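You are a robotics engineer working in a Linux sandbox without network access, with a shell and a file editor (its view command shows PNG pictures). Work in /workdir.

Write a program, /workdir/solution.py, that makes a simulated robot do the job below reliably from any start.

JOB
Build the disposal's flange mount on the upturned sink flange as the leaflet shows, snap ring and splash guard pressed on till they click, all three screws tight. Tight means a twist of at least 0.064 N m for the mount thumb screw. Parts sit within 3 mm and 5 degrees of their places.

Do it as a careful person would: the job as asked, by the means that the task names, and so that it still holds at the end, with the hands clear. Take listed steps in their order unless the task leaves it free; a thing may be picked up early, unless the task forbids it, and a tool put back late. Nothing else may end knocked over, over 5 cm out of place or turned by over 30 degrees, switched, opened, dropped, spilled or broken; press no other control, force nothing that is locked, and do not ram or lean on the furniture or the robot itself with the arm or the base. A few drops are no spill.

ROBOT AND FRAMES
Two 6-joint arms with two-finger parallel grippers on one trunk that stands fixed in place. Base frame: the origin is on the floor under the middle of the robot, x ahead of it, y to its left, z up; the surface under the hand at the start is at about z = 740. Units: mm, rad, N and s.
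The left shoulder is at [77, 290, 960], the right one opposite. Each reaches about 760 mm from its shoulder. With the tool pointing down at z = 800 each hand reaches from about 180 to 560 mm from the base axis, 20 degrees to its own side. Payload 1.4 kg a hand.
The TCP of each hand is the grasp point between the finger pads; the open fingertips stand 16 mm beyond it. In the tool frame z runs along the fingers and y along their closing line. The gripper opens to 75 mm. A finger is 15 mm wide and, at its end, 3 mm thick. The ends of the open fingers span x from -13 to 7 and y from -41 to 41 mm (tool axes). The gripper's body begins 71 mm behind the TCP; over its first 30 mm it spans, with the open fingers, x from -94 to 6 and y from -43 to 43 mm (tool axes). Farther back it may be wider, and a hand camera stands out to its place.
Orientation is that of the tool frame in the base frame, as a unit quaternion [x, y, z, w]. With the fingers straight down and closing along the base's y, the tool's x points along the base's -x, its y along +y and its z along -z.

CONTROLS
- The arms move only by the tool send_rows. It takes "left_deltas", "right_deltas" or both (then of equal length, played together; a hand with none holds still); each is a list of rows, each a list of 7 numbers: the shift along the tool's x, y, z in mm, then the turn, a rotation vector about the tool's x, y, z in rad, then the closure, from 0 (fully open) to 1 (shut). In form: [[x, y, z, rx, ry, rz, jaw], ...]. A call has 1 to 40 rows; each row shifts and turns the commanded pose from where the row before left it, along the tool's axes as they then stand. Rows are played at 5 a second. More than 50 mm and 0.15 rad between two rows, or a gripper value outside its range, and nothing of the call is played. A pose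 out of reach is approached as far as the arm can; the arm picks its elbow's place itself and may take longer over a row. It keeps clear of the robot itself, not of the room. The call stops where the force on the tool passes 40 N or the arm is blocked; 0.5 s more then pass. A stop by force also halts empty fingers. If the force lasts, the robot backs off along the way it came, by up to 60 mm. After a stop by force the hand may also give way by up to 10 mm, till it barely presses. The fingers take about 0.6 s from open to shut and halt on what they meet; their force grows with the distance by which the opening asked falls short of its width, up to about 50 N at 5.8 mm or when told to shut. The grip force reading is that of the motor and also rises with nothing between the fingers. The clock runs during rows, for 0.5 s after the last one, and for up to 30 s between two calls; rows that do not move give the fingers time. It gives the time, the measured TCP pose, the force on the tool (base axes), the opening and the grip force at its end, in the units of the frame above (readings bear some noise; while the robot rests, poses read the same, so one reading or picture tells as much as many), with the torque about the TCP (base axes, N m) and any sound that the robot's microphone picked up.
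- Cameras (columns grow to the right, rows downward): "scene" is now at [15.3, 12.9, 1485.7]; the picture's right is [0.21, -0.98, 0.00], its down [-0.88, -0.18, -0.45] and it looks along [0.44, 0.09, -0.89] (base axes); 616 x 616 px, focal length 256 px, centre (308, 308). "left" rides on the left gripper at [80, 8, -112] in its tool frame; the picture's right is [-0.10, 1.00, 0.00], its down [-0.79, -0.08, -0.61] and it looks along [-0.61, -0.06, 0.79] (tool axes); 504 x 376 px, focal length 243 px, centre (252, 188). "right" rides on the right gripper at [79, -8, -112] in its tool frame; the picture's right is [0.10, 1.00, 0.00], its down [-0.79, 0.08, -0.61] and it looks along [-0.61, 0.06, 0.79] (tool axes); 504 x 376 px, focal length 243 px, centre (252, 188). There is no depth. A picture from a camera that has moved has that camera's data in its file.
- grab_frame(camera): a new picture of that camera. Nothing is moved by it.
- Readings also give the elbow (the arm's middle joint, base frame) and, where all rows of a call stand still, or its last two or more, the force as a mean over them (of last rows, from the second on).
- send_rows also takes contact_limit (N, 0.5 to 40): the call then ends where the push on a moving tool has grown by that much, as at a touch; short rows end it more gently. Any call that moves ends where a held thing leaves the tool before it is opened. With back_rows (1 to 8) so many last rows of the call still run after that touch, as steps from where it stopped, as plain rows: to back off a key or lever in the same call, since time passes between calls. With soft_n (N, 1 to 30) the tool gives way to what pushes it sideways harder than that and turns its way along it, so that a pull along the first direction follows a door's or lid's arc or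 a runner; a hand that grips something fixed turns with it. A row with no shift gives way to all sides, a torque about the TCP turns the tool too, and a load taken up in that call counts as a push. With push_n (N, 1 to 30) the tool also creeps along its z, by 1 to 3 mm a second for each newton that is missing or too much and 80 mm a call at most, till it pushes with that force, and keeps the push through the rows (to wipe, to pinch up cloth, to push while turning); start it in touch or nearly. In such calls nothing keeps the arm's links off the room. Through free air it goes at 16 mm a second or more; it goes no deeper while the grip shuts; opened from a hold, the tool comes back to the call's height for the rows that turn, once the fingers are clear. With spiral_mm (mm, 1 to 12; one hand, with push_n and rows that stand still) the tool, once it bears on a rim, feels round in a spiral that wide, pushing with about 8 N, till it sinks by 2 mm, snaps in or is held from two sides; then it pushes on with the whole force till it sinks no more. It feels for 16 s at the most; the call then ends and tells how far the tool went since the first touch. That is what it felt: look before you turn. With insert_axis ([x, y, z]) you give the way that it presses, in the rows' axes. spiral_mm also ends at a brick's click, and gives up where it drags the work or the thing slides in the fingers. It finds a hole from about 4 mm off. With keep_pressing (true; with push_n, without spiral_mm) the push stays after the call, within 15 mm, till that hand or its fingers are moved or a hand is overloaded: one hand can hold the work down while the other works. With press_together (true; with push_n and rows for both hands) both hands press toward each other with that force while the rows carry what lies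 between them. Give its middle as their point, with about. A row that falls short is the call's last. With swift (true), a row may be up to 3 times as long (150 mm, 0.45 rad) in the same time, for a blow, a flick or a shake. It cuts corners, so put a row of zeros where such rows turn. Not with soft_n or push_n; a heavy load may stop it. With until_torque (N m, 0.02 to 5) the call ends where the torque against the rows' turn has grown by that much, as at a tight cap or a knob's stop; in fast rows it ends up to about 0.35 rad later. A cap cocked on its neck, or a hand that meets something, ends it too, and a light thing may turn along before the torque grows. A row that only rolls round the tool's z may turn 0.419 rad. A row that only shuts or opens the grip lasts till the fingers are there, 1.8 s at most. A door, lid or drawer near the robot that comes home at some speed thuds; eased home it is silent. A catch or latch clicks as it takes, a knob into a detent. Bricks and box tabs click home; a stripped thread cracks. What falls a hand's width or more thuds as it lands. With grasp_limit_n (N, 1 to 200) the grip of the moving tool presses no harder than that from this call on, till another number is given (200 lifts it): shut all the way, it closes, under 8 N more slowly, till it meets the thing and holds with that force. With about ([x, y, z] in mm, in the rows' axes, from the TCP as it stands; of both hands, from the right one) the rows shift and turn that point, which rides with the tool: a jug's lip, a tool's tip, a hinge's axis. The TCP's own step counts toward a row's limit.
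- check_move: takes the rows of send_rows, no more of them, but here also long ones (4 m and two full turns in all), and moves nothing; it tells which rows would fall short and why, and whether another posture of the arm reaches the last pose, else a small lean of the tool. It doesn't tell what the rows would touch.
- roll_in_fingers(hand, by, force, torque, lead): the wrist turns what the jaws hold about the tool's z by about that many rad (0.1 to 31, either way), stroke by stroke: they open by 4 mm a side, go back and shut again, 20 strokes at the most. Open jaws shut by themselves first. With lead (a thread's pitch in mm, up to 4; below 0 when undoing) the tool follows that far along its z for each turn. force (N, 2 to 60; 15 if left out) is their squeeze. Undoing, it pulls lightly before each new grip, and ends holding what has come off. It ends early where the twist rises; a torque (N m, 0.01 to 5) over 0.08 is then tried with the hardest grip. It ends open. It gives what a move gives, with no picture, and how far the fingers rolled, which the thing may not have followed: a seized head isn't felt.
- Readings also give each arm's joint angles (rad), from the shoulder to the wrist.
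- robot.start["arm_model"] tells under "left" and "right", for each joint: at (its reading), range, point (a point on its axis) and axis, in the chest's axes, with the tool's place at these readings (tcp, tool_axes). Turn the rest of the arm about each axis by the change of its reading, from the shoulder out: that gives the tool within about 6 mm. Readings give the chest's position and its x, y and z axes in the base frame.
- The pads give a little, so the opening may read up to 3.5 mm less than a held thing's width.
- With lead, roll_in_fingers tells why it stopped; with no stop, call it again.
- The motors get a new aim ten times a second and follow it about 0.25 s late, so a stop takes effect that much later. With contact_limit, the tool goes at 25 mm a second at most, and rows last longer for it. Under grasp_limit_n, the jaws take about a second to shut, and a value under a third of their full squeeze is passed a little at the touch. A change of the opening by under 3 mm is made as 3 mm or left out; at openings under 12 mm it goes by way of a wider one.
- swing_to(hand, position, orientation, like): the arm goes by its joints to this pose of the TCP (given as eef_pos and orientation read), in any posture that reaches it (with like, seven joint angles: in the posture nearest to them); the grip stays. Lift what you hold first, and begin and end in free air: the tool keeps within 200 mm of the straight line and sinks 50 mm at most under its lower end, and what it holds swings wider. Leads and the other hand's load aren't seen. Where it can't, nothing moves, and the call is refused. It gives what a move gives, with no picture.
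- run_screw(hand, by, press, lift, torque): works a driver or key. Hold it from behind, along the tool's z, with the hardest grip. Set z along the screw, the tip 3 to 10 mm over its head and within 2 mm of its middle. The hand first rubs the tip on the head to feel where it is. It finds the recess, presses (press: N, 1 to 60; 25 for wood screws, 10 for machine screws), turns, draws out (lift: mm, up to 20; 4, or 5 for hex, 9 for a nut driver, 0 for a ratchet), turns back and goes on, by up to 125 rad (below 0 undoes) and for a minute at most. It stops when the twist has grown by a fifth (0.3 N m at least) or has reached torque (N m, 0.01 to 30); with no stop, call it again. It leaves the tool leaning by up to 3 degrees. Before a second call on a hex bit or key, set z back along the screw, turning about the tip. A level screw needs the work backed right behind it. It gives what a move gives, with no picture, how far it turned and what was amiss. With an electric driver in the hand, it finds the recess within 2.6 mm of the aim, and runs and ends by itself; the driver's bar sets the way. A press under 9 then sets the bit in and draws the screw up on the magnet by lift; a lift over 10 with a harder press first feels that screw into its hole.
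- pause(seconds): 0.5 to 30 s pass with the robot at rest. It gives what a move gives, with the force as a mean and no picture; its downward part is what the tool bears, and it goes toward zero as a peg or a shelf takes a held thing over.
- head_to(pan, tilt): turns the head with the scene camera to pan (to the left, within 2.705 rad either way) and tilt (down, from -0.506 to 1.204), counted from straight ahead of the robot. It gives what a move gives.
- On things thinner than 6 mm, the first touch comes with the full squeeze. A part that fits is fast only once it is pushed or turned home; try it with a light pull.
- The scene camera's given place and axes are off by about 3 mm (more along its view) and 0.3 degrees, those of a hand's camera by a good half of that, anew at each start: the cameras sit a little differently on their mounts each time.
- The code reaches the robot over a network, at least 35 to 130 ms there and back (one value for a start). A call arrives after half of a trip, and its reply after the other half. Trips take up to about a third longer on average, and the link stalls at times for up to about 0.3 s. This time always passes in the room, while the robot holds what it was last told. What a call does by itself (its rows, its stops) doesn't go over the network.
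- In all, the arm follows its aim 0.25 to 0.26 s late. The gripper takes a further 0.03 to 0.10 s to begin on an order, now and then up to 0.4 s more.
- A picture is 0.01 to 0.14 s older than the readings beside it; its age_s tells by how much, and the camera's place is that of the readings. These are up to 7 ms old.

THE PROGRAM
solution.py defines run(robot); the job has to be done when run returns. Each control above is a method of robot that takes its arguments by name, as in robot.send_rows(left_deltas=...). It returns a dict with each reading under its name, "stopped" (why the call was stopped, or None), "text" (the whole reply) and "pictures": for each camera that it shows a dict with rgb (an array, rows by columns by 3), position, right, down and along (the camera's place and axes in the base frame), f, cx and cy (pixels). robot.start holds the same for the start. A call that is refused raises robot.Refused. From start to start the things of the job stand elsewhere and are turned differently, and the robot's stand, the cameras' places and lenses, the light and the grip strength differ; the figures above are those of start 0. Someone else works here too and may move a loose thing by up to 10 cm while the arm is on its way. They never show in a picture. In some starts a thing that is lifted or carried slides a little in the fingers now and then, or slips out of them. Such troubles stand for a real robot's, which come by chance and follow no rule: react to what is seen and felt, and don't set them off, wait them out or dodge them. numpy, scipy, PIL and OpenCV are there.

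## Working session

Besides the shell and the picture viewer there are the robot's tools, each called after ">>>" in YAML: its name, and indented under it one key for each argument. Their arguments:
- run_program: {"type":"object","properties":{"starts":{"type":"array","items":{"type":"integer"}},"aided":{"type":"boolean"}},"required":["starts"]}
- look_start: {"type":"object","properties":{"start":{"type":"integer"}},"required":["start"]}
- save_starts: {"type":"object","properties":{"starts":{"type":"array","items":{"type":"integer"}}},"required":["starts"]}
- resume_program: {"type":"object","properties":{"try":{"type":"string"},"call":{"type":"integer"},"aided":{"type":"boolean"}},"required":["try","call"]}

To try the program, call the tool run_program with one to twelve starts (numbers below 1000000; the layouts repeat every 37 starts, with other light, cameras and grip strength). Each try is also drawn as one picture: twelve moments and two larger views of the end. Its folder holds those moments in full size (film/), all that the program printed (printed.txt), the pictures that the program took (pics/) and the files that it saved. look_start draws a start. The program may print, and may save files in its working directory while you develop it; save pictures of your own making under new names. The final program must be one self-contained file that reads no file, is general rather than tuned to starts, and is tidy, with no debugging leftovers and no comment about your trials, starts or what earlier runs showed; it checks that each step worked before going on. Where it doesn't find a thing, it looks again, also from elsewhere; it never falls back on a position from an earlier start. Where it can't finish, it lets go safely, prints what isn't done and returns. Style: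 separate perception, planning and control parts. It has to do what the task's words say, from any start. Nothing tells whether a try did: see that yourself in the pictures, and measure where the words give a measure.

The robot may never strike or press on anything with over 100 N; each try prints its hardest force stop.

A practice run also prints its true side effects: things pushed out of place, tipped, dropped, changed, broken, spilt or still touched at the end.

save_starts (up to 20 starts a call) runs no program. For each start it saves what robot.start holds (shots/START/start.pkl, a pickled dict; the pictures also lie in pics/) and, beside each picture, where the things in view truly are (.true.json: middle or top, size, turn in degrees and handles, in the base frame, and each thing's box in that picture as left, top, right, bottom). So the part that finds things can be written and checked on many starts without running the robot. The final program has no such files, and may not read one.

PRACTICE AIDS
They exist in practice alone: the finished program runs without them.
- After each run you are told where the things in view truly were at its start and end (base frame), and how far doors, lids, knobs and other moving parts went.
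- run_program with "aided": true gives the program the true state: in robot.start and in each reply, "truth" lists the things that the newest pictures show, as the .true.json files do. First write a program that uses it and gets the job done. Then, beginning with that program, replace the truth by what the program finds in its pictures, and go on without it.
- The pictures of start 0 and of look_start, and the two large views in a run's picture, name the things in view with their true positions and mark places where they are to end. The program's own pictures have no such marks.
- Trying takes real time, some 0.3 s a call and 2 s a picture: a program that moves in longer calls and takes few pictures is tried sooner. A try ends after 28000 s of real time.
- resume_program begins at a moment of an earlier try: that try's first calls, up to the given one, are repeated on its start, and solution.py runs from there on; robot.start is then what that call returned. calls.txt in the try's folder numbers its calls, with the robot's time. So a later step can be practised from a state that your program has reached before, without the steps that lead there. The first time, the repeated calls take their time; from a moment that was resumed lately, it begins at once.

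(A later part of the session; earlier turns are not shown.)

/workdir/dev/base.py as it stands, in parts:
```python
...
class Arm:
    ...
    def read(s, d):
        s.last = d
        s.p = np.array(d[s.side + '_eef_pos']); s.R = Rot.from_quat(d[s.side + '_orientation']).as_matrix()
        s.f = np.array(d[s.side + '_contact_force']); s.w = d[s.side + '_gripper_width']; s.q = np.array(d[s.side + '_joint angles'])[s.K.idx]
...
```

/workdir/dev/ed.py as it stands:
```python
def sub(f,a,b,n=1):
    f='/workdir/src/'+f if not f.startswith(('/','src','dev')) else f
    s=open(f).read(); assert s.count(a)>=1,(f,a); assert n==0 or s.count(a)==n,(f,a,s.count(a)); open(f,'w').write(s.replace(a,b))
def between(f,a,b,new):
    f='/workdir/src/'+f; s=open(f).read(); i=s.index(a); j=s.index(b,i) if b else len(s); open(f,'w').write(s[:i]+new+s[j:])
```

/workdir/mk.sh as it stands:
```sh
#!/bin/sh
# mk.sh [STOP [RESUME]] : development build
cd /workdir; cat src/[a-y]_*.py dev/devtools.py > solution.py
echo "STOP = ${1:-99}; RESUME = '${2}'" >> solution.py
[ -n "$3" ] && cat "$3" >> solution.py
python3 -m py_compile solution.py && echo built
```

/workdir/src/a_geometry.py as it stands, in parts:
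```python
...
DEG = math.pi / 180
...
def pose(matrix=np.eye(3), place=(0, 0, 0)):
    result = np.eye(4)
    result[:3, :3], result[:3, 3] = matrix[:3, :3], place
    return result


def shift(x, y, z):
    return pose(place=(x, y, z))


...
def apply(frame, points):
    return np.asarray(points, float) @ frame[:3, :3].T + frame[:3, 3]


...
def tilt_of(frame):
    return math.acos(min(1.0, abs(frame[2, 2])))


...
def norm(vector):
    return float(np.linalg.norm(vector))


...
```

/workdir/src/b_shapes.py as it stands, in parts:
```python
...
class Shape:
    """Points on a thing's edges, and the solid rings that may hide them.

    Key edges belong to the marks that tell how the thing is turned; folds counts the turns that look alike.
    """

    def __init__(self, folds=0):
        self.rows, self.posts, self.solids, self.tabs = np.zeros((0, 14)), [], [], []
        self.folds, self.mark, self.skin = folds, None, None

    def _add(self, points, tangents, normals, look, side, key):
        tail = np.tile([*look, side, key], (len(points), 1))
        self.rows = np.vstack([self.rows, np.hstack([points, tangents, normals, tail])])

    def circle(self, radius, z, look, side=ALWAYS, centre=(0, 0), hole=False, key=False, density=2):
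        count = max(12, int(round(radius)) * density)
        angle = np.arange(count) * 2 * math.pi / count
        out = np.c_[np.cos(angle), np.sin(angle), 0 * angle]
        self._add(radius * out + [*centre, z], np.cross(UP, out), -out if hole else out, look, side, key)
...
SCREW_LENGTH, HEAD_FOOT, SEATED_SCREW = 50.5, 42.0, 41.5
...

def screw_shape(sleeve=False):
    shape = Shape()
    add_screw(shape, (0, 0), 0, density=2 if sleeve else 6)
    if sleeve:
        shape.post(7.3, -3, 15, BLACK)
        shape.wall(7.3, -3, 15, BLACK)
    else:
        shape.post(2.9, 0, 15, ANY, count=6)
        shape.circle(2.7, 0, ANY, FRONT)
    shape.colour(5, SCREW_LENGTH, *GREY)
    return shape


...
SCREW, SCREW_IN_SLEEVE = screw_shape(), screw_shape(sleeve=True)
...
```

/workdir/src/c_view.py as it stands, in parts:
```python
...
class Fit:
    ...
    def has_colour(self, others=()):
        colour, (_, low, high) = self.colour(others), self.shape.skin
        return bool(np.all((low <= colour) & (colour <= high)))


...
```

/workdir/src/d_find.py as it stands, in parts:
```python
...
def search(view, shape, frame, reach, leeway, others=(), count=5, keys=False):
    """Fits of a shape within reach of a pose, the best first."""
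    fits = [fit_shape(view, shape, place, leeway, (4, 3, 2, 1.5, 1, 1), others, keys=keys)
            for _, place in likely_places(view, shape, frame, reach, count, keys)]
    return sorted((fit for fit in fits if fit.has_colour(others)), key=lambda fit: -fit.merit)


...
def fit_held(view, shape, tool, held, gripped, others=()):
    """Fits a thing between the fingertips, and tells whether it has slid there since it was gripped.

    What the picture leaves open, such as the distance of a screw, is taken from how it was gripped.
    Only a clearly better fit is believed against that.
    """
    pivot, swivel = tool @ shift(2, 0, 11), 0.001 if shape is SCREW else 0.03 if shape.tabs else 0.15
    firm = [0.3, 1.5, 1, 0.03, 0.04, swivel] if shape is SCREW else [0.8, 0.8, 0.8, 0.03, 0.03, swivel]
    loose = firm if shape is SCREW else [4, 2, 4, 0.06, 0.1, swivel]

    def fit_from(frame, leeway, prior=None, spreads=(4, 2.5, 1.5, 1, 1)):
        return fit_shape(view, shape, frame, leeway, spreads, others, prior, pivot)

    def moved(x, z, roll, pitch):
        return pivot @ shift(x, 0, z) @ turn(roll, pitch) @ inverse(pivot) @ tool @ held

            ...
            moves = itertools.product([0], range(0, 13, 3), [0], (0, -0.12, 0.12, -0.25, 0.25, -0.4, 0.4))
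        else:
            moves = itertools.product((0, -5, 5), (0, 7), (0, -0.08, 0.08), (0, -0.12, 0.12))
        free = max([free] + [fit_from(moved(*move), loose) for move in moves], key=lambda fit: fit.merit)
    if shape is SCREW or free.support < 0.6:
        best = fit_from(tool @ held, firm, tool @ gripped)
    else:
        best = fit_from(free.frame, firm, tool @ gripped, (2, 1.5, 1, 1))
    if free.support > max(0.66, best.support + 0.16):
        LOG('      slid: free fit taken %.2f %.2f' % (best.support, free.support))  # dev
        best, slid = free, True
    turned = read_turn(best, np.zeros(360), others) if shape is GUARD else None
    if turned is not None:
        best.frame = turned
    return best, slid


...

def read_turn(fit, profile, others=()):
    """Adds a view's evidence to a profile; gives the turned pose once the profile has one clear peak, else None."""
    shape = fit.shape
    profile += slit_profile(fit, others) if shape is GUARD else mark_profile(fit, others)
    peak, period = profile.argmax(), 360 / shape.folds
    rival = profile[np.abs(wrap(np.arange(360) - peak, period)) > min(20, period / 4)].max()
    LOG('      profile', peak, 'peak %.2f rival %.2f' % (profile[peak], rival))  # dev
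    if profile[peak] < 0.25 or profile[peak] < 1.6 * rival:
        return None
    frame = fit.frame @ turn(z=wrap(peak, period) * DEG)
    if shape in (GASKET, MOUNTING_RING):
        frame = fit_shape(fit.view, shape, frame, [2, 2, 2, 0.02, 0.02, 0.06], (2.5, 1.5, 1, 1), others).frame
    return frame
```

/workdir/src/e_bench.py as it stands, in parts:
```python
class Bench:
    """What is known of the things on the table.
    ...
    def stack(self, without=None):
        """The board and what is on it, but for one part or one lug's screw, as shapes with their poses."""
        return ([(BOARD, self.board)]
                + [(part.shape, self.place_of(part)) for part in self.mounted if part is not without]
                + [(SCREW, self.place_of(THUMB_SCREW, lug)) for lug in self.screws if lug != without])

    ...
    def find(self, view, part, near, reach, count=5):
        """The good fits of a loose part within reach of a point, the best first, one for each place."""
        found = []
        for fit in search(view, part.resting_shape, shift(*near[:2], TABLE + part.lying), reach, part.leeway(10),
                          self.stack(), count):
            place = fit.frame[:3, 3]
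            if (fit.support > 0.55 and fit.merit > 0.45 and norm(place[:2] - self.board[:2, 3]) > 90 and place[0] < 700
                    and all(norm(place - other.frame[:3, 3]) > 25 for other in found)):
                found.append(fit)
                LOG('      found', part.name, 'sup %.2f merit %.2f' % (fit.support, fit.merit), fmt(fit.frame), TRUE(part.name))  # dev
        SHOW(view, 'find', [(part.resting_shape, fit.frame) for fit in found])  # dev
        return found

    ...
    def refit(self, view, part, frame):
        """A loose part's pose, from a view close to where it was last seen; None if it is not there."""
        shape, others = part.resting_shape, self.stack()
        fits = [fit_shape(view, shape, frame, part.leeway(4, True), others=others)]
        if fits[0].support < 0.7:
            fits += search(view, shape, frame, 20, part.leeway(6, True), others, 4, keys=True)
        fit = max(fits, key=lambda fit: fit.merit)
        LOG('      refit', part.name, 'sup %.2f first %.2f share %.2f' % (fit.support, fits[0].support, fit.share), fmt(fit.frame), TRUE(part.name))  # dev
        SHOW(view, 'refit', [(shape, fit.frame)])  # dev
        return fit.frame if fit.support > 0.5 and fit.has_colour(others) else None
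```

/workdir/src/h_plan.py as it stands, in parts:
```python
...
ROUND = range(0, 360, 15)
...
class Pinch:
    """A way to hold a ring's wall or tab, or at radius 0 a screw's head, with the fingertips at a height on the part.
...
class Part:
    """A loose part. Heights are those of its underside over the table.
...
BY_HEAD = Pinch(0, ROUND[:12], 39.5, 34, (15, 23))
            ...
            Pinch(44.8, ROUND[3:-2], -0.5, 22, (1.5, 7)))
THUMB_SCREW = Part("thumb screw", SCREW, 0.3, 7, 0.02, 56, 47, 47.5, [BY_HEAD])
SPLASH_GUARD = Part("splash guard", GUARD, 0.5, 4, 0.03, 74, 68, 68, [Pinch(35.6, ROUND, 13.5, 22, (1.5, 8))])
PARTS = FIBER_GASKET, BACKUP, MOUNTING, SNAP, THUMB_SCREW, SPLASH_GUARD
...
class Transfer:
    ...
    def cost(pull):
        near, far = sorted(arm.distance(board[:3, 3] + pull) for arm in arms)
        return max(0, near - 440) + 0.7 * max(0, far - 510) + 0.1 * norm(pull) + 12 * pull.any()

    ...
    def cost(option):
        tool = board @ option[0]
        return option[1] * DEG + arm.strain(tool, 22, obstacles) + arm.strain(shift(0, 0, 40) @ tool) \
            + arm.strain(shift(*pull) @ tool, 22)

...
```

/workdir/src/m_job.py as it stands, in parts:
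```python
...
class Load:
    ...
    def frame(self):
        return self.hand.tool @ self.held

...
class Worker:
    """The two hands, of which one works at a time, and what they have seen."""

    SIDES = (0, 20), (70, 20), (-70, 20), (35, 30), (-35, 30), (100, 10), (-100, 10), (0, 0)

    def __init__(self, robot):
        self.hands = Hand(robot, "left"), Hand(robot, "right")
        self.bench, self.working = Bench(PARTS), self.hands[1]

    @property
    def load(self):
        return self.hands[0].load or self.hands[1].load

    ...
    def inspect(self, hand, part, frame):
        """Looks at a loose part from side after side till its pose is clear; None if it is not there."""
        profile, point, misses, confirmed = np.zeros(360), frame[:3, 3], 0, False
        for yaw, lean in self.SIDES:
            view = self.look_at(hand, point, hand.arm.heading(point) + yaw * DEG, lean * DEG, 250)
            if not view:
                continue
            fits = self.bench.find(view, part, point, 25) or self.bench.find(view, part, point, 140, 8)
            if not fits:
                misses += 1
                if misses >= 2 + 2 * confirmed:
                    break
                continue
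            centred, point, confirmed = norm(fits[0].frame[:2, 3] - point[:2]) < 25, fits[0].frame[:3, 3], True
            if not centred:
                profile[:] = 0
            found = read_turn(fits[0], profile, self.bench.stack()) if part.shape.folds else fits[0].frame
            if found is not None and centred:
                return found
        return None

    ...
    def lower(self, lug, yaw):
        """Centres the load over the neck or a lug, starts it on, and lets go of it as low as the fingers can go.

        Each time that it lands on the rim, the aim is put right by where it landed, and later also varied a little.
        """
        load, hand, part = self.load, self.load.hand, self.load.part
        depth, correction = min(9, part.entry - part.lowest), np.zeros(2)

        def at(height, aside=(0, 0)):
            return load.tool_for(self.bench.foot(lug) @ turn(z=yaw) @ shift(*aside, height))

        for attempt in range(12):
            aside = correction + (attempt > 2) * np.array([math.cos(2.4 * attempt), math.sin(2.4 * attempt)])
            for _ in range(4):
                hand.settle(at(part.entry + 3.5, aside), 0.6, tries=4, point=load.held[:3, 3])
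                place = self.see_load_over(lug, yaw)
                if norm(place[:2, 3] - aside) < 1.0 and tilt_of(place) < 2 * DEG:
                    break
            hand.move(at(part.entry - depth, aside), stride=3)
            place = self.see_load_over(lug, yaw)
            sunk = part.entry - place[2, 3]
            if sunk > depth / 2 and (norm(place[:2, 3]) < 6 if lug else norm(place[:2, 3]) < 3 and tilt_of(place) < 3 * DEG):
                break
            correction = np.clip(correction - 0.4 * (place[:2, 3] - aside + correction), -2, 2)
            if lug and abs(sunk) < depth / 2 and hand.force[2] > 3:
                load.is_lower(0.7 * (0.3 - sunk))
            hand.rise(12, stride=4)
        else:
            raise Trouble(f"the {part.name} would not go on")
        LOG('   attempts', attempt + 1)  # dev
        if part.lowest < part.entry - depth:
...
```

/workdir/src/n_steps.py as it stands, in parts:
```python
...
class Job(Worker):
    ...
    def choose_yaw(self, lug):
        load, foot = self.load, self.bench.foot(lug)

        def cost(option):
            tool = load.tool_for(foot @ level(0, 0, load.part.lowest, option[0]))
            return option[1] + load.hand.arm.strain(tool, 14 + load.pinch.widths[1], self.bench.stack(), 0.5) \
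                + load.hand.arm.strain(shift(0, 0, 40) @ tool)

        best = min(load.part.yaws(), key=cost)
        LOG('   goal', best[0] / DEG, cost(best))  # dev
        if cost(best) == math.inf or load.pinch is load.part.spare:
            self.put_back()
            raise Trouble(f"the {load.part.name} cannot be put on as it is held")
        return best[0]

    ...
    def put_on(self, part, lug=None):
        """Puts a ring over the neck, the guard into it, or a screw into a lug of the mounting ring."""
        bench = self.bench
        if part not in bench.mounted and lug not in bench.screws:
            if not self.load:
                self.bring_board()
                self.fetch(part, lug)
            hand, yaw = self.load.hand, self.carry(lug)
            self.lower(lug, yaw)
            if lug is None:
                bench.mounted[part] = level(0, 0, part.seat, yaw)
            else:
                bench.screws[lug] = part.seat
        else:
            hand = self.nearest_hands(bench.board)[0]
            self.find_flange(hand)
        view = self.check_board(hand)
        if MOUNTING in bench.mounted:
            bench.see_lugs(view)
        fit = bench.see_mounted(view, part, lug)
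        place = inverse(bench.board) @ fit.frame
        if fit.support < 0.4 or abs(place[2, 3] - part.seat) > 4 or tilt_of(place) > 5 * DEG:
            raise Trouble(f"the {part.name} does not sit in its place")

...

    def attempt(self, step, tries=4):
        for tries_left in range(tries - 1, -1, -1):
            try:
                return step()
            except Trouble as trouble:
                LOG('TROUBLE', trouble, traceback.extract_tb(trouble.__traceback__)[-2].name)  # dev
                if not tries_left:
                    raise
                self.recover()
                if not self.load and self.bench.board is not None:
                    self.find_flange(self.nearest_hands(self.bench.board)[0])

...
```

```bash
cd /workdir; for f in runs/04[0-9]*/out.txt; do awk -v f=$f '/CHECKPOINT/{c=$0} /left the|leaves|slipped|thud|was stopped/{print f, substr(c,16,28), "|", substr($0,1,260)}' $f; done | head -40; grep -il "slip\|slid" runs/04[67]*/* 2>/dev/null | grep -v out.txt | head; ls runs/047_start22 | grep -v "pkl$"
```

```text
runs/044_start31/out.txt  put on the mounting ring t= |  171    [t=240 send_rows {}] ['stopped in row 6 (right hand): the held thing left the tool; the commanded pose is now the measured one']
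runs/044_start31/out.txt  put on the mounting ring t= |  172 TROUBLE the right hand was stopped move
runs/046_start31/out.txt  put on the mounting ring t= |  197    [t=267 send_rows {}] ['stopped in row 3 (right hand): the held thing left the tool; the commanded pose is now the measured one']
runs/046_start31/out.txt  put on the mounting ring t= |  198 TROUBLE the right hand was stopped move
runs/047_start17/out.txt  put on the mounting ring t= |  244    [t=314 send_rows {}] ['stopped in row 3 (right hand): the held thing left the tool; the commanded pose is now the measured one']
runs/047_start17/out.txt  put on the mounting ring t= |  245 TROUBLE the right hand was stopped move
runs/047_start22/out.txt  put on the backup ring t=19 |  178    [t=236 send_rows {}] ['stopped in row 6 (left hand): the held thing left the tool; the commanded pose is now the measured one']
runs/047_start22/out.txt  put on the backup ring t=19 |  179 TROUBLE the left hand was stopped move
runs/047_start25/out.txt  put on the snap ring t=318 |  259    [t=343 send_rows {}] ['stopped in row 2 (right hand): the held thing left the tool; the commanded pose is now the measured one']
runs/047_start25/out.txt  put on the snap ring t=318 |  260 TROUBLE the right hand was stopped move
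runs/047_start28/out.txt  put on the mounting ring t= |  249    [t=330 send_rows {}] ['stopped in row 2 (right hand): the held thing left the tool; the commanded pose is now the measured one']
runs/047_start28/out.txt  put on the mounting ring t= |  250 TROUBLE the right hand was stopped move
runs/047_start29/out.txt  put on the snap ring t=298 |  260 TROUBLE the right hand was stopped swing
runs/047_start29/out.txt  put on the snap ring t=298 |  304 TROUBLE the right hand was stopped swing
runs/046_start1/solution.py
runs/046_start10/solution.py
runs/046_start11/solution.py
runs/046_start12/p0532.pkl
runs/046_start12/solution.py
runs/046_start13/p0114.pkl
runs/046_start13/p0685.pkl
runs/046_start13/solution.py
runs/046_start14/p0738.pkl
runs/046_start14/solution.py
calls.txt
film
film.png
out.txt
pics
printed.txt
solution.py
```

```bash
cd /workdir; cat > /tmp/e.py <<'EOF'
exec(open('dev/ed.py').read())
# least support of a loose part
sub('b_shapes.py','''    Key edges belong to the marks that tell how the thing is turned; folds counts the turns that look alike.
    """

    def __init__(self, folds=0):
        self.rows, self.posts, self.solids, self.tabs = np.zeros((0, 14)), [], [], []
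        self.folds, self.mark, self.skin = folds, None, None
''','''    Key edges belong to the marks that tell how the thing is turned; folds counts the turns that look alike.
    A picture shows the thing if it bears out more than the share of its edges that is given as proof.
    """

    def __init__(self, folds=0, proof=0.55):
        self.rows, self.posts, self.solids, self.tabs = np.zeros((0, 14)), [], [], []
        self.folds, self.proof, self.mark, self.skin = folds, proof, None, None
''')
sub('b_shapes.py','''def screw_shape(sleeve=False):
    shape = Shape()
''','''def screw_shape(sleeve=False):
    shape = Shape(proof=0.69)
''')
sub('e_bench.py','''            if (fit.support > 0.55 and fit.merit > 0.45 and norm(place[:2] - self.board[:2, 3]) > 90 and place[0] < 700
                    and all(norm(place - other.frame[:3, 3]) > 25 for other in found)):''','''            if (fit.support > fit.shape.proof and fit.merit > 0.45 and norm(place[:2] - self.board[:2, 3]) > 90
                    and place[0] < 700 and all(norm(place - other.frame[:3, 3]) > 25 for other in found)):''')
sub('e_bench.py','fit.support > 0.5 and fit.has_colour(others)','fit.support > shape.proof - 0.05 and fit.has_colour(others)')
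sub('d_find.py','max(0.66, best.support + 0.16)','max(0.74, best.support + 0.16)')
sub('d_find.py','''    pivot, swivel = tool @ shift(2, 0, 11), 0.001 if shape is SCREW else 0.03 if shape.tabs else 0.15
''','''    pivot = pose(tool, apply(tool @ held, (0, 0, HEAD_FOOT + 4))) if shape is SCREW else tool @ shift(2, 0, 11)
    swivel = 0.001 if shape is SCREW else 0.03 if shape.tabs else 0.15
''')
sub('h_plan.py','''THUMB_SCREW = Part("thumb screw", SCREW, 0.3, 7, 0.02, 56, 47, 47.5, [BY_HEAD])''','''THUMB_SCREW = Part("thumb screw", SCREW, 0.3, 7, 0.02, 56, 47, 47.5, [Pinch(0, ROUND[:12], 36, 34, (15, 23))])''')
sub('d_find.py','''def read_turn(fit, profile, others=()):''','''def read_turn(fit, profile, others=(), least=0.25):''')
sub('d_find.py','profile[peak] < 0.25 or','profile[peak] < least or')
sub('m_job.py','''    SIDES = (0, 20), (70, 20), (-70, 20), (35, 30), (-35, 30), (100, 10), (-100, 10), (0, 0)
''','''    SIDES = (0, 20), (70, 20), (-70, 20), (35, 30), (-35, 30), (0, 35), (100, 10), (-100, 10), (0, 0)
''')
sub('m_job.py','''        self.bench, self.working = Bench(PARTS), self.hands[1]
''','''        self.bench, self.working, self.setbacks = Bench(PARTS), self.hands[1], 0
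''')
sub('m_job.py','''        for yaw, lean in self.SIDES:
''','''        for count, (yaw, lean) in enumerate(np.roll(self.SIDES, -2 * self.setbacks, axis=0)):
''')
sub('m_job.py','''            found = read_turn(fits[0], profile, self.bench.stack()) if part.shape.folds else fits[0].frame
''','''            found = fits[0].frame
            if part.shape.folds:
                found = read_turn(fits[0], profile, self.bench.stack(), 0.25 if count < 5 else 0.15)
''')
sub('n_steps.py','''        for tries_left in range(tries - 1, -1, -1):
            try:''','''        for self.setbacks in range(tries):
            try:''')
sub('n_steps.py','''                if not tries_left:''','''                if self.setbacks == tries - 1:''')
sub('n_steps.py','def attempt(self, step, tries=4)','def attempt(self, step, tries=6)')
sub('n_steps.py','''        if cost(best) == math.inf or load.pinch is load.part.spare:''','''        if cost(best) == math.inf or load.pinch is load.part.spare or (best[1] and self.setbacks < 3):''')
sub('m_job.py','''            if sunk > depth / 2 and (norm(place[:2, 3]) < 6 if lug else norm(place[:2, 3]) < 3 and tilt_of(place) < 3 * DEG):
''','''            if sunk > depth / 2 and norm(place[:2, 3]) < play and tilt_of(place) < slant:
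''')
sub('m_job.py','''        depth, correction = min(9, part.entry - part.lowest), np.zeros(2)
''','''        depth, correction = min(9, part.entry - part.lowest), np.zeros(2)
        play, slant = (3, 3 * DEG) if lug is None else (6, 10 * DEG)
''')
EOF
python3 /tmp/e.py && ./mk.sh && (python3 dev/t8.py 0 > /tmp/a0.txt & python3 dev/t8.py 1 > /tmp/a1.txt; wait; cat /tmp/a0.txt /tmp/a1.txt | sort -n)
```

```text
built
 0 pull    0,  0 dL 364 dR 488 | fib  0.0 l0                | bac  0.1 l0   | mou  0.2 l0   | sna  4.6 l10 t44           | spl  0.1 l10  t2
 1 pull  -32,-11 dL 453 dR 544 | fib  1.5 l20 EDGE          | bac  0.1 l0   | mou  0.8 l20  | sna  4.2 l0 t-135          | spl  0.5 l20  t3
 2 pull  -37,-13 dL 413 dR 508 | fib  0.1 l10               | bac  0.1 l0   | mou  0.4 l10  | sna  2.3 l10 EDGE          | spl  0.4 l10  t2
 3 pull    0,  0 dL 402 dR 445 | fib  2.0 l0 t-45           | bac  0.1 l0   | mou  0.2 l0   | sna  1.1 l0 EDGE           | spl  0.0 l0   t3
 4 pull    0,  0 dL 338 dR 481 | fib  0.8 l-10              | bac  0.1 l0   | mou  0.2 l0   | sna  1.3 l20               | spl  0.1 l10  t2
 5 pull  -70,-25 dL 500 dR 437 | fib  2.2 l27 EDGE          | bac  0.1 l0   | mou  0.2 l0   | sna  1.0 l0 EDGE           | spl  0.0 l0   t2
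 6 pull  -43,-24 dL 428 dR 508 | fib  0.1 l10               | bac  0.1 l0   | mou  0.4 l10  | sna  1.3 l10 EDGE          | spl  0.4 l10  t2
 7 pull    0,  0 dL 410 dR 450 | fib  2.2 l10 EDGE          | bac  0.1 l0   | mou  0.2 l0   | sna  1.6 l0 EDGE           | spl  0.0 l0   t2
 8 pull  -82,-47 dL 426 dR 507 | fib  7.0 l35               | bac  0.1 l0   | mou  0.4 l10  | sna  1.6 l27               | spl  0.4 l10  t4
 9 pull    0,  0 dL 420 dR 527 | fib  2.0 l0                | bac  0.1 l0   | mou  0.7 l0   | sna  2.7 l0 EDGE           | spl  0.5 l20  t2
10 pull  -90,  0 dL 446 dR 552 | fib  0.1 l10               | bac  0.5 l20  | mou  0.8 l20  | sna  1.6 l20 EDGE          | spl  0.5 l20  t2
11 pull    0,  0 dL 445 dR 491 | fib  0.0 l0                | bac  0.1 l0   | mou  0.3 l0   | sna  1.2 l10 EDGE          | spl  0.1 l10  t1
12 pull  -47, 27 dL 438 dR 497 | fib  0.1 l10               | bac  0.1 l0   | mou  0.3 l0   | sna  0.5 l10               | spl  0.2 l10  t3
13 pull  -73, 42 dL 452 dR 543 | fib  0.1 l10               | bac  0.1 l10  | mou  0.7 l20  | sna  1.7 l20 EDGE          | spl  0.5 l20  t2
14 pull  -60,  0 dL 438 dR 509 | fib  0.1 l10               | bac  0.1 l0   | mou  0.4 l10  | sna  2.7 l0 t-120          | spl  0.4 l10  t3
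15 pull    0,  0 dL 421 dR 530 | fib  1.5 l0                | bac  0.1 l0   | mou  0.7 l20  | sna  3.1 l27 EDGE          | spl  0.5 l20  t2
16 pull    0,  0 dL 427 dR 393 | fib  1.4 l0 EDGE           | bac  0.1 l0   | mou  0.2 l0   | sna  0.3 l0                | spl  0.0 l0   t2
17 pull  -34, 19 dL 437 dR 466 | fib  3.1 l-10 t-150        | bac  0.1 l0   | mou  0.2 l0   | sna  1.3 l0 EDGE           | spl  0.0 l0   t2
18 pull    0,  0 dL 363 dR 497 | fib  4.6 l0 t90 SPARE      | bac  0.1 l0   | mou  0.3 l10  | sna  0.5 l10               | spl  0.2 l10  t2
19 pull  -51,-18 dL 505 dR 437 | fib  0.1 l10               | bac  0.1 l0   | mou  0.2 l0   | sna  1.5 l10 EDGE          | spl  0.0 l0   t2
20 pull    0,  0 dL 396 dR 497 | fib  1.1 l10 EDGE          | bac  0.1 l0   | mou  0.3 l0   | sna  2.0 l20 EDGE          | spl  0.2 l10  t3
21 pull    0,  0 dL 441 dR 478 | fib  0.0 l0                | bac  0.1 l0   | mou  0.2 l0   | sna  0.5 l10               | spl  0.1 l10  t2
22 pull  -25,-14 dL 429 dR 509 | fib  1.1 l10 EDGE          | bac  0.1 l0   | mou  0.4 l0   | sna  2.0 l20               | spl  0.4 l10  t3
23 pull    0,  0 dL 418 dR 529 | fib  1.1 l10 EDGE          | bac  0.1 l0   | mou  0.7 l20  | sna  1.2 l10               | spl  0.5 l20  t2
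24 pull    0,  0 dL 439 dR 546 | fib  0.1 l10               | bac  0.1 l0   | mou  0.7 l20  | sna  0.9 l20               | spl  0.5 l20  t2
25 pull    0,  0 dL 398 dR 521 | fib  0.0 l0                | bac  0.1 l0   | mou  0.5 l0   | sna  2.7 l27 EDGE          | spl  0.5 l20  t2
26 pull    0,  0 dL 384 dR 520 | fib  0.0 l0                | bac  0.1 l0   | mou  0.6 l10  | sna  0.7 l10               | spl  0.5 l20  t2
27 pull    0,  0 dL 410 dR 526 | fib  0.1 l10               | bac  0.1 l0   | mou  0.7 l10  | sna  0.9 l20               | spl  0.5 l20  t2
28 pull  -51,-29 dL 423 dR 509 | fib  0.1 l10               | bac  0.1 l0   | mou  0.4 l10  | sna  1.5 l10               | spl  0.4 l10  t3
29 pull    0,  0 dL 340 dR 456 | fib  0.8 l-10              | bac  0.1 l0   | mou  0.2 l0   | sna  2.5 l-10              | spl  0.0 l0   t2
30 pull    0,  0 dL 379 dR 504 | fib  0.0 l0                | bac  0.1 l0   | mou  0.4 l0   | sna  0.9 l20               | spl  0.3 l10  t2
31 pull  -47,-27 dL 429 dR 509 | fib  0.0 l0                | bac  0.1 l0   | mou  0.4 l0   | sna  6.3 l0 t-120 SPARE    | spl  0.4 l10  t3
32 pull  -38, 22 dL 437 dR 504 | fib  1.1 l10 EDGE          | bac  0.1 l0   | mou  0.4 l10  | sna  0.5 l10               | spl  0.3 l10  t2
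33 pull    0,  0 dL 388 dR 488 | fib  0.0 l0                | bac  0.1 l0   | mou  0.3 l0   | sna  3.4 l-10 t165         | spl  0.1 l10  t2
34 pull  -38, 22 dL 435 dR 500 | fib  1.5 l10 EDGE          | bac  0.1 l0   | mou  0.3 l10  | sna  0.5 l10               | spl  0.3 l10  t2
35 pull    0,  0 dL 381 dR 487 | fib  1.5 l20 EDGE          | bac  0.1 l0   | mou  0.2 l0   | sna  0.5 l10               | spl  0.1 l10  t2
36 pull    0,  0 dL 419 dR 464 | fib  0.0 l0                | bac  0.1 l0   | mou  0.2 l0   | sna  2.9 l0                | spl  0.0 l0   t2
```

```bash
cd /workdir; cat > dev/s10.py <<'EOF'
"""support of the seat checks"""
import re,sys,glob,collections,numpy as np
st=collections.defaultdict(list)
for f in sorted(sum((glob.glob('runs/%s_start*/out.txt'%r) for r in sys.argv[1:]),[])):
    step=''
    for l in open(f):
        if 'CHECKPOINT' in l: step=l.split()[2]
        m=re.search(r'mounted ([a-z ]+) sup (\S+) share (\S+) \[(\S+) (\S+) (\S+) \| yaw \S+ tilt (\S+),(\S+)\]',l)
        if m: st[(step,m[1])].append((float(m[2]),float(m[3]),float(m[6]),np.hypot(float(m[7]),float(m[8])),f.split('/')[1],l[:4]))
        m=re.search(r'held ([a-z ]+) open \S+ sup (\S+)',l)
        if m: st[('held',m[1])].append((float(m[2]),0,0,0,f.split('/')[1],l[:4]))
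for k,v in sorted(st.items()):
    s=np.array([a[:4] for a in v]); print(k,len(v),'sup',np.percentile(s[:,0],[0,2,10,50,100]).round(2),'share',s[:,1].min(),'z',s[:,2].min(),s[:,2].max(),'tilt %.1f'%s[:,3].max())
    print('     ',[(a[0],a[4][4:],a[5]) for a in sorted(v)[:7]])
EOF
python3 dev/s10.py 046 047
```

```text
('held', 'backup ring') 105 sup [0.7  0.8  0.85 0.92 0.98] share 0.0 z 0.0 0.0 tilt 0.0
      [(0.7, 'start24', ' 148'), (0.77, 'start17', ' 200'), (0.8, 'start13', ' 199'), (0.8, 'start17', ' 208'), (0.82, 'start13', ' 193'), (0.83, 'start13', ' 202'), (0.84, 'start13', ' 188')]
('held', 'fiber gasket') 134 sup [0.53 0.61 0.63 0.72 0.94] share 0.0 z 0.0 0.0 tilt 0.0
      [(0.53, 'start17', ' 155'), (0.58, 'start29', ' 109'), (0.6, 'start19', ' 119'), (0.61, 'start18', ' 147'), (0.61, 'start17', ' 164'), (0.61, 'start22', ' 132'), (0.61, 'start22', ' 136')]
('held', 'mounting ring') 118 sup [0.59 0.62 0.66 0.75 0.85] share 0.0 z 0.0 0.0 tilt 0.0
      [(0.59, 'start18', ' 253'), (0.59, 'start21', ' 187'), (0.62, 'start28', ' 303'), (0.63, 'start27', ' 215'), (0.64, 'start18', ' 261'), (0.64, 'start18', ' 267'), (0.64, 'start18', ' 270')]
('held', 'snap ring') 117 sup [0.41 0.52 0.64 0.77 0.93] share 0.0 z 0.0 0.0 tilt 0.0
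      [(0.41, 'start14', ' 364'), (0.44, 'start28', ' 386'), (0.5, 'start18', ' 301'), (0.55, 'start26', ' 260'), (0.55, 'start27', ' 278'), (0.55, 'start28', ' 362'), (0.57, 'start17', ' 375')]
('held', 'splash guard') 98 sup [0.62 0.65 0.69 0.76 0.9 ] share 0.0 z 0.0 0.0 tilt 0.0
      [(0.62, 'start27', ' 976'), (0.64, 'start21', ' 869'), (0.65, 'start21', ' 863'), (0.65, 'start27', ' 966'), (0.65, 'start27', ' 979'), (0.65, 'start28', '1066'), (0.66, 'start28', '1069')]
('held', 'thumb screw') 320 sup [0.45 0.55 0.65 0.79 0.92] share 0.0 z 0.0 0.0 tilt 0.0
      [(0.45, 'start22', ' 517'), (0.47, 'start22', ' 509'), (0.5, 'start22', ' 523'), (0.51, 'start28', ' 680'), (0.52, 'start22', ' 452'), (0.52, 'start22', ' 500'), (0.53, 'start22', ' 531')]
('press', 'snap ring') 22 sup [0.78 0.78 0.81 0.84 0.95] share 0.27 z 56.5 57.5 tilt 2.0
      [(0.78, 'start27', ' 320'), (0.79, 'start20', ' 334'), (0.81, 'start21', ' 284'), (0.82, 'start24', ' 310'), (0.82, 'start15', ' 321'), (0.82, 'start23', ' 293'), (0.83, 'start11', ' 328')]
('press', 'splash guard') 22 sup [0.68 0.7  0.73 0.77 0.82] share 0.85 z 64.9 66.3 tilt 0.6
      [(0.68, 'start26', ' 973'), (0.72, 'start5', '1024'), (0.73, 'start17', '1024'), (0.73, 'start16', ' 901'), (0.73, 'start18', ' 985'), (0.73, 'start5', '1053'), (0.74, 'start14', '1028')]
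('put', 'backup ring') 24 sup [0.65 0.68 0.73 0.84 0.9 ] share 0.46 z 37.2 37.6 tilt 0.9
      [(0.65, 'start17', ' 218'), (0.71, 'start19', ' 199'), (0.73, 'start13', ' 208'), (0.74, 'start29', ' 176'), (0.74, 'start26', ' 158'), (0.76, 'start11', ' 185'), (0.79, 'start24', ' 172')]
('put', 'fiber gasket') 24 sup [0.73 0.74 0.78 0.82 0.96] share 0.06 z 32.2 36.1 tilt 1.2
      [(0.73, 'start13', ' 155'), (0.76, 'start17', ' 173'), (0.76, 'start21', ' 113'), (0.81, 'start15', ' 114'), (0.81, 'start26', ' 112'), (0.81, 'start14', ' 141'), (0.81, 'start12', ' 155')]
('put', 'mounting ring') 24 sup [0.64 0.64 0.69 0.78 0.88] share 0.22 z 40.1 41.9 tilt 1.3
      [(0.64, 'start28', ' 311'), (0.64, 'start21', ' 206'), (0.67, 'start18', ' 275'), (0.73, 'start22', ' 324'), (0.74, 'start27', ' 233'), (0.74, 'start25', ' 238'), (0.75, 'start13', ' 256')]
('put', 'snap ring') 22 sup [0.58 0.58 0.65 0.72 0.93] share 0.06 z 57.2 59.7 tilt 1.3
      [(0.58, 'start27', ' 283'), (0.58, 'start24', ' 281'), (0.65, 'start1', ' 369'), (0.66, 'start12', ' 342'), (0.66, 'start17', ' 380'), (0.67, 'start23', ' 261'), (0.68, 'start5', ' 353')]
('put', 'splash guard') 21 sup [0.6  0.61 0.68 0.78 0.86] share 0.83 z 64.8 66.6 tilt 1.0
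      [(0.6, 'start21', ' 877'), (0.63, 'start17', ' 991'), (0.68, 'start18', ' 954'), (0.68, 'start5', ' 973'), (0.73, 'start11', ' 996'), (0.74, 'start13', '1017'), (0.74, 'start19', ' 826')]
('put', 'thumb screw') 65 sup [0.37 0.53 0.63 0.76 0.9 ] share 0.78 z 44.8 49.0 tilt 2.1
      [(0.37, 'start22', ' 536'), (0.51, 'start22', ' 547'), (0.57, 'start18', ' 783'), (0.6, 'start18', ' 408'), (0.62, 'start18', ' 592'), (0.63, 'start12', ' 607'), (0.63, 'start13', ' 400')]
('tighten', 'thumb screw') 890 sup [0.36 0.59 0.66 0.76 0.93] share 0.66 z 40.0 48.6 tilt 2.9
      [(0.36, 'start22', ' 599'), (0.42, 'start22', ' 552'), (0.42, 'start22', ' 605'), (0.43, 'start22', ' 556'), (0.44, 'start22', ' 573'), (0.46, 'start22', ' 584'), (0.46, 'start22', ' 567')]
```

```bash
cd /workdir; cat > /tmp/e.py <<'EOF'
exec(open('dev/ed.py').read())
sub('n_steps.py','if fit.support < 0.4 or abs(place','if fit.support < part.shape.proof - 0.15 or abs(place')
EOF
python3 /tmp/e.py && ./mk.sh
```

```text
built
```

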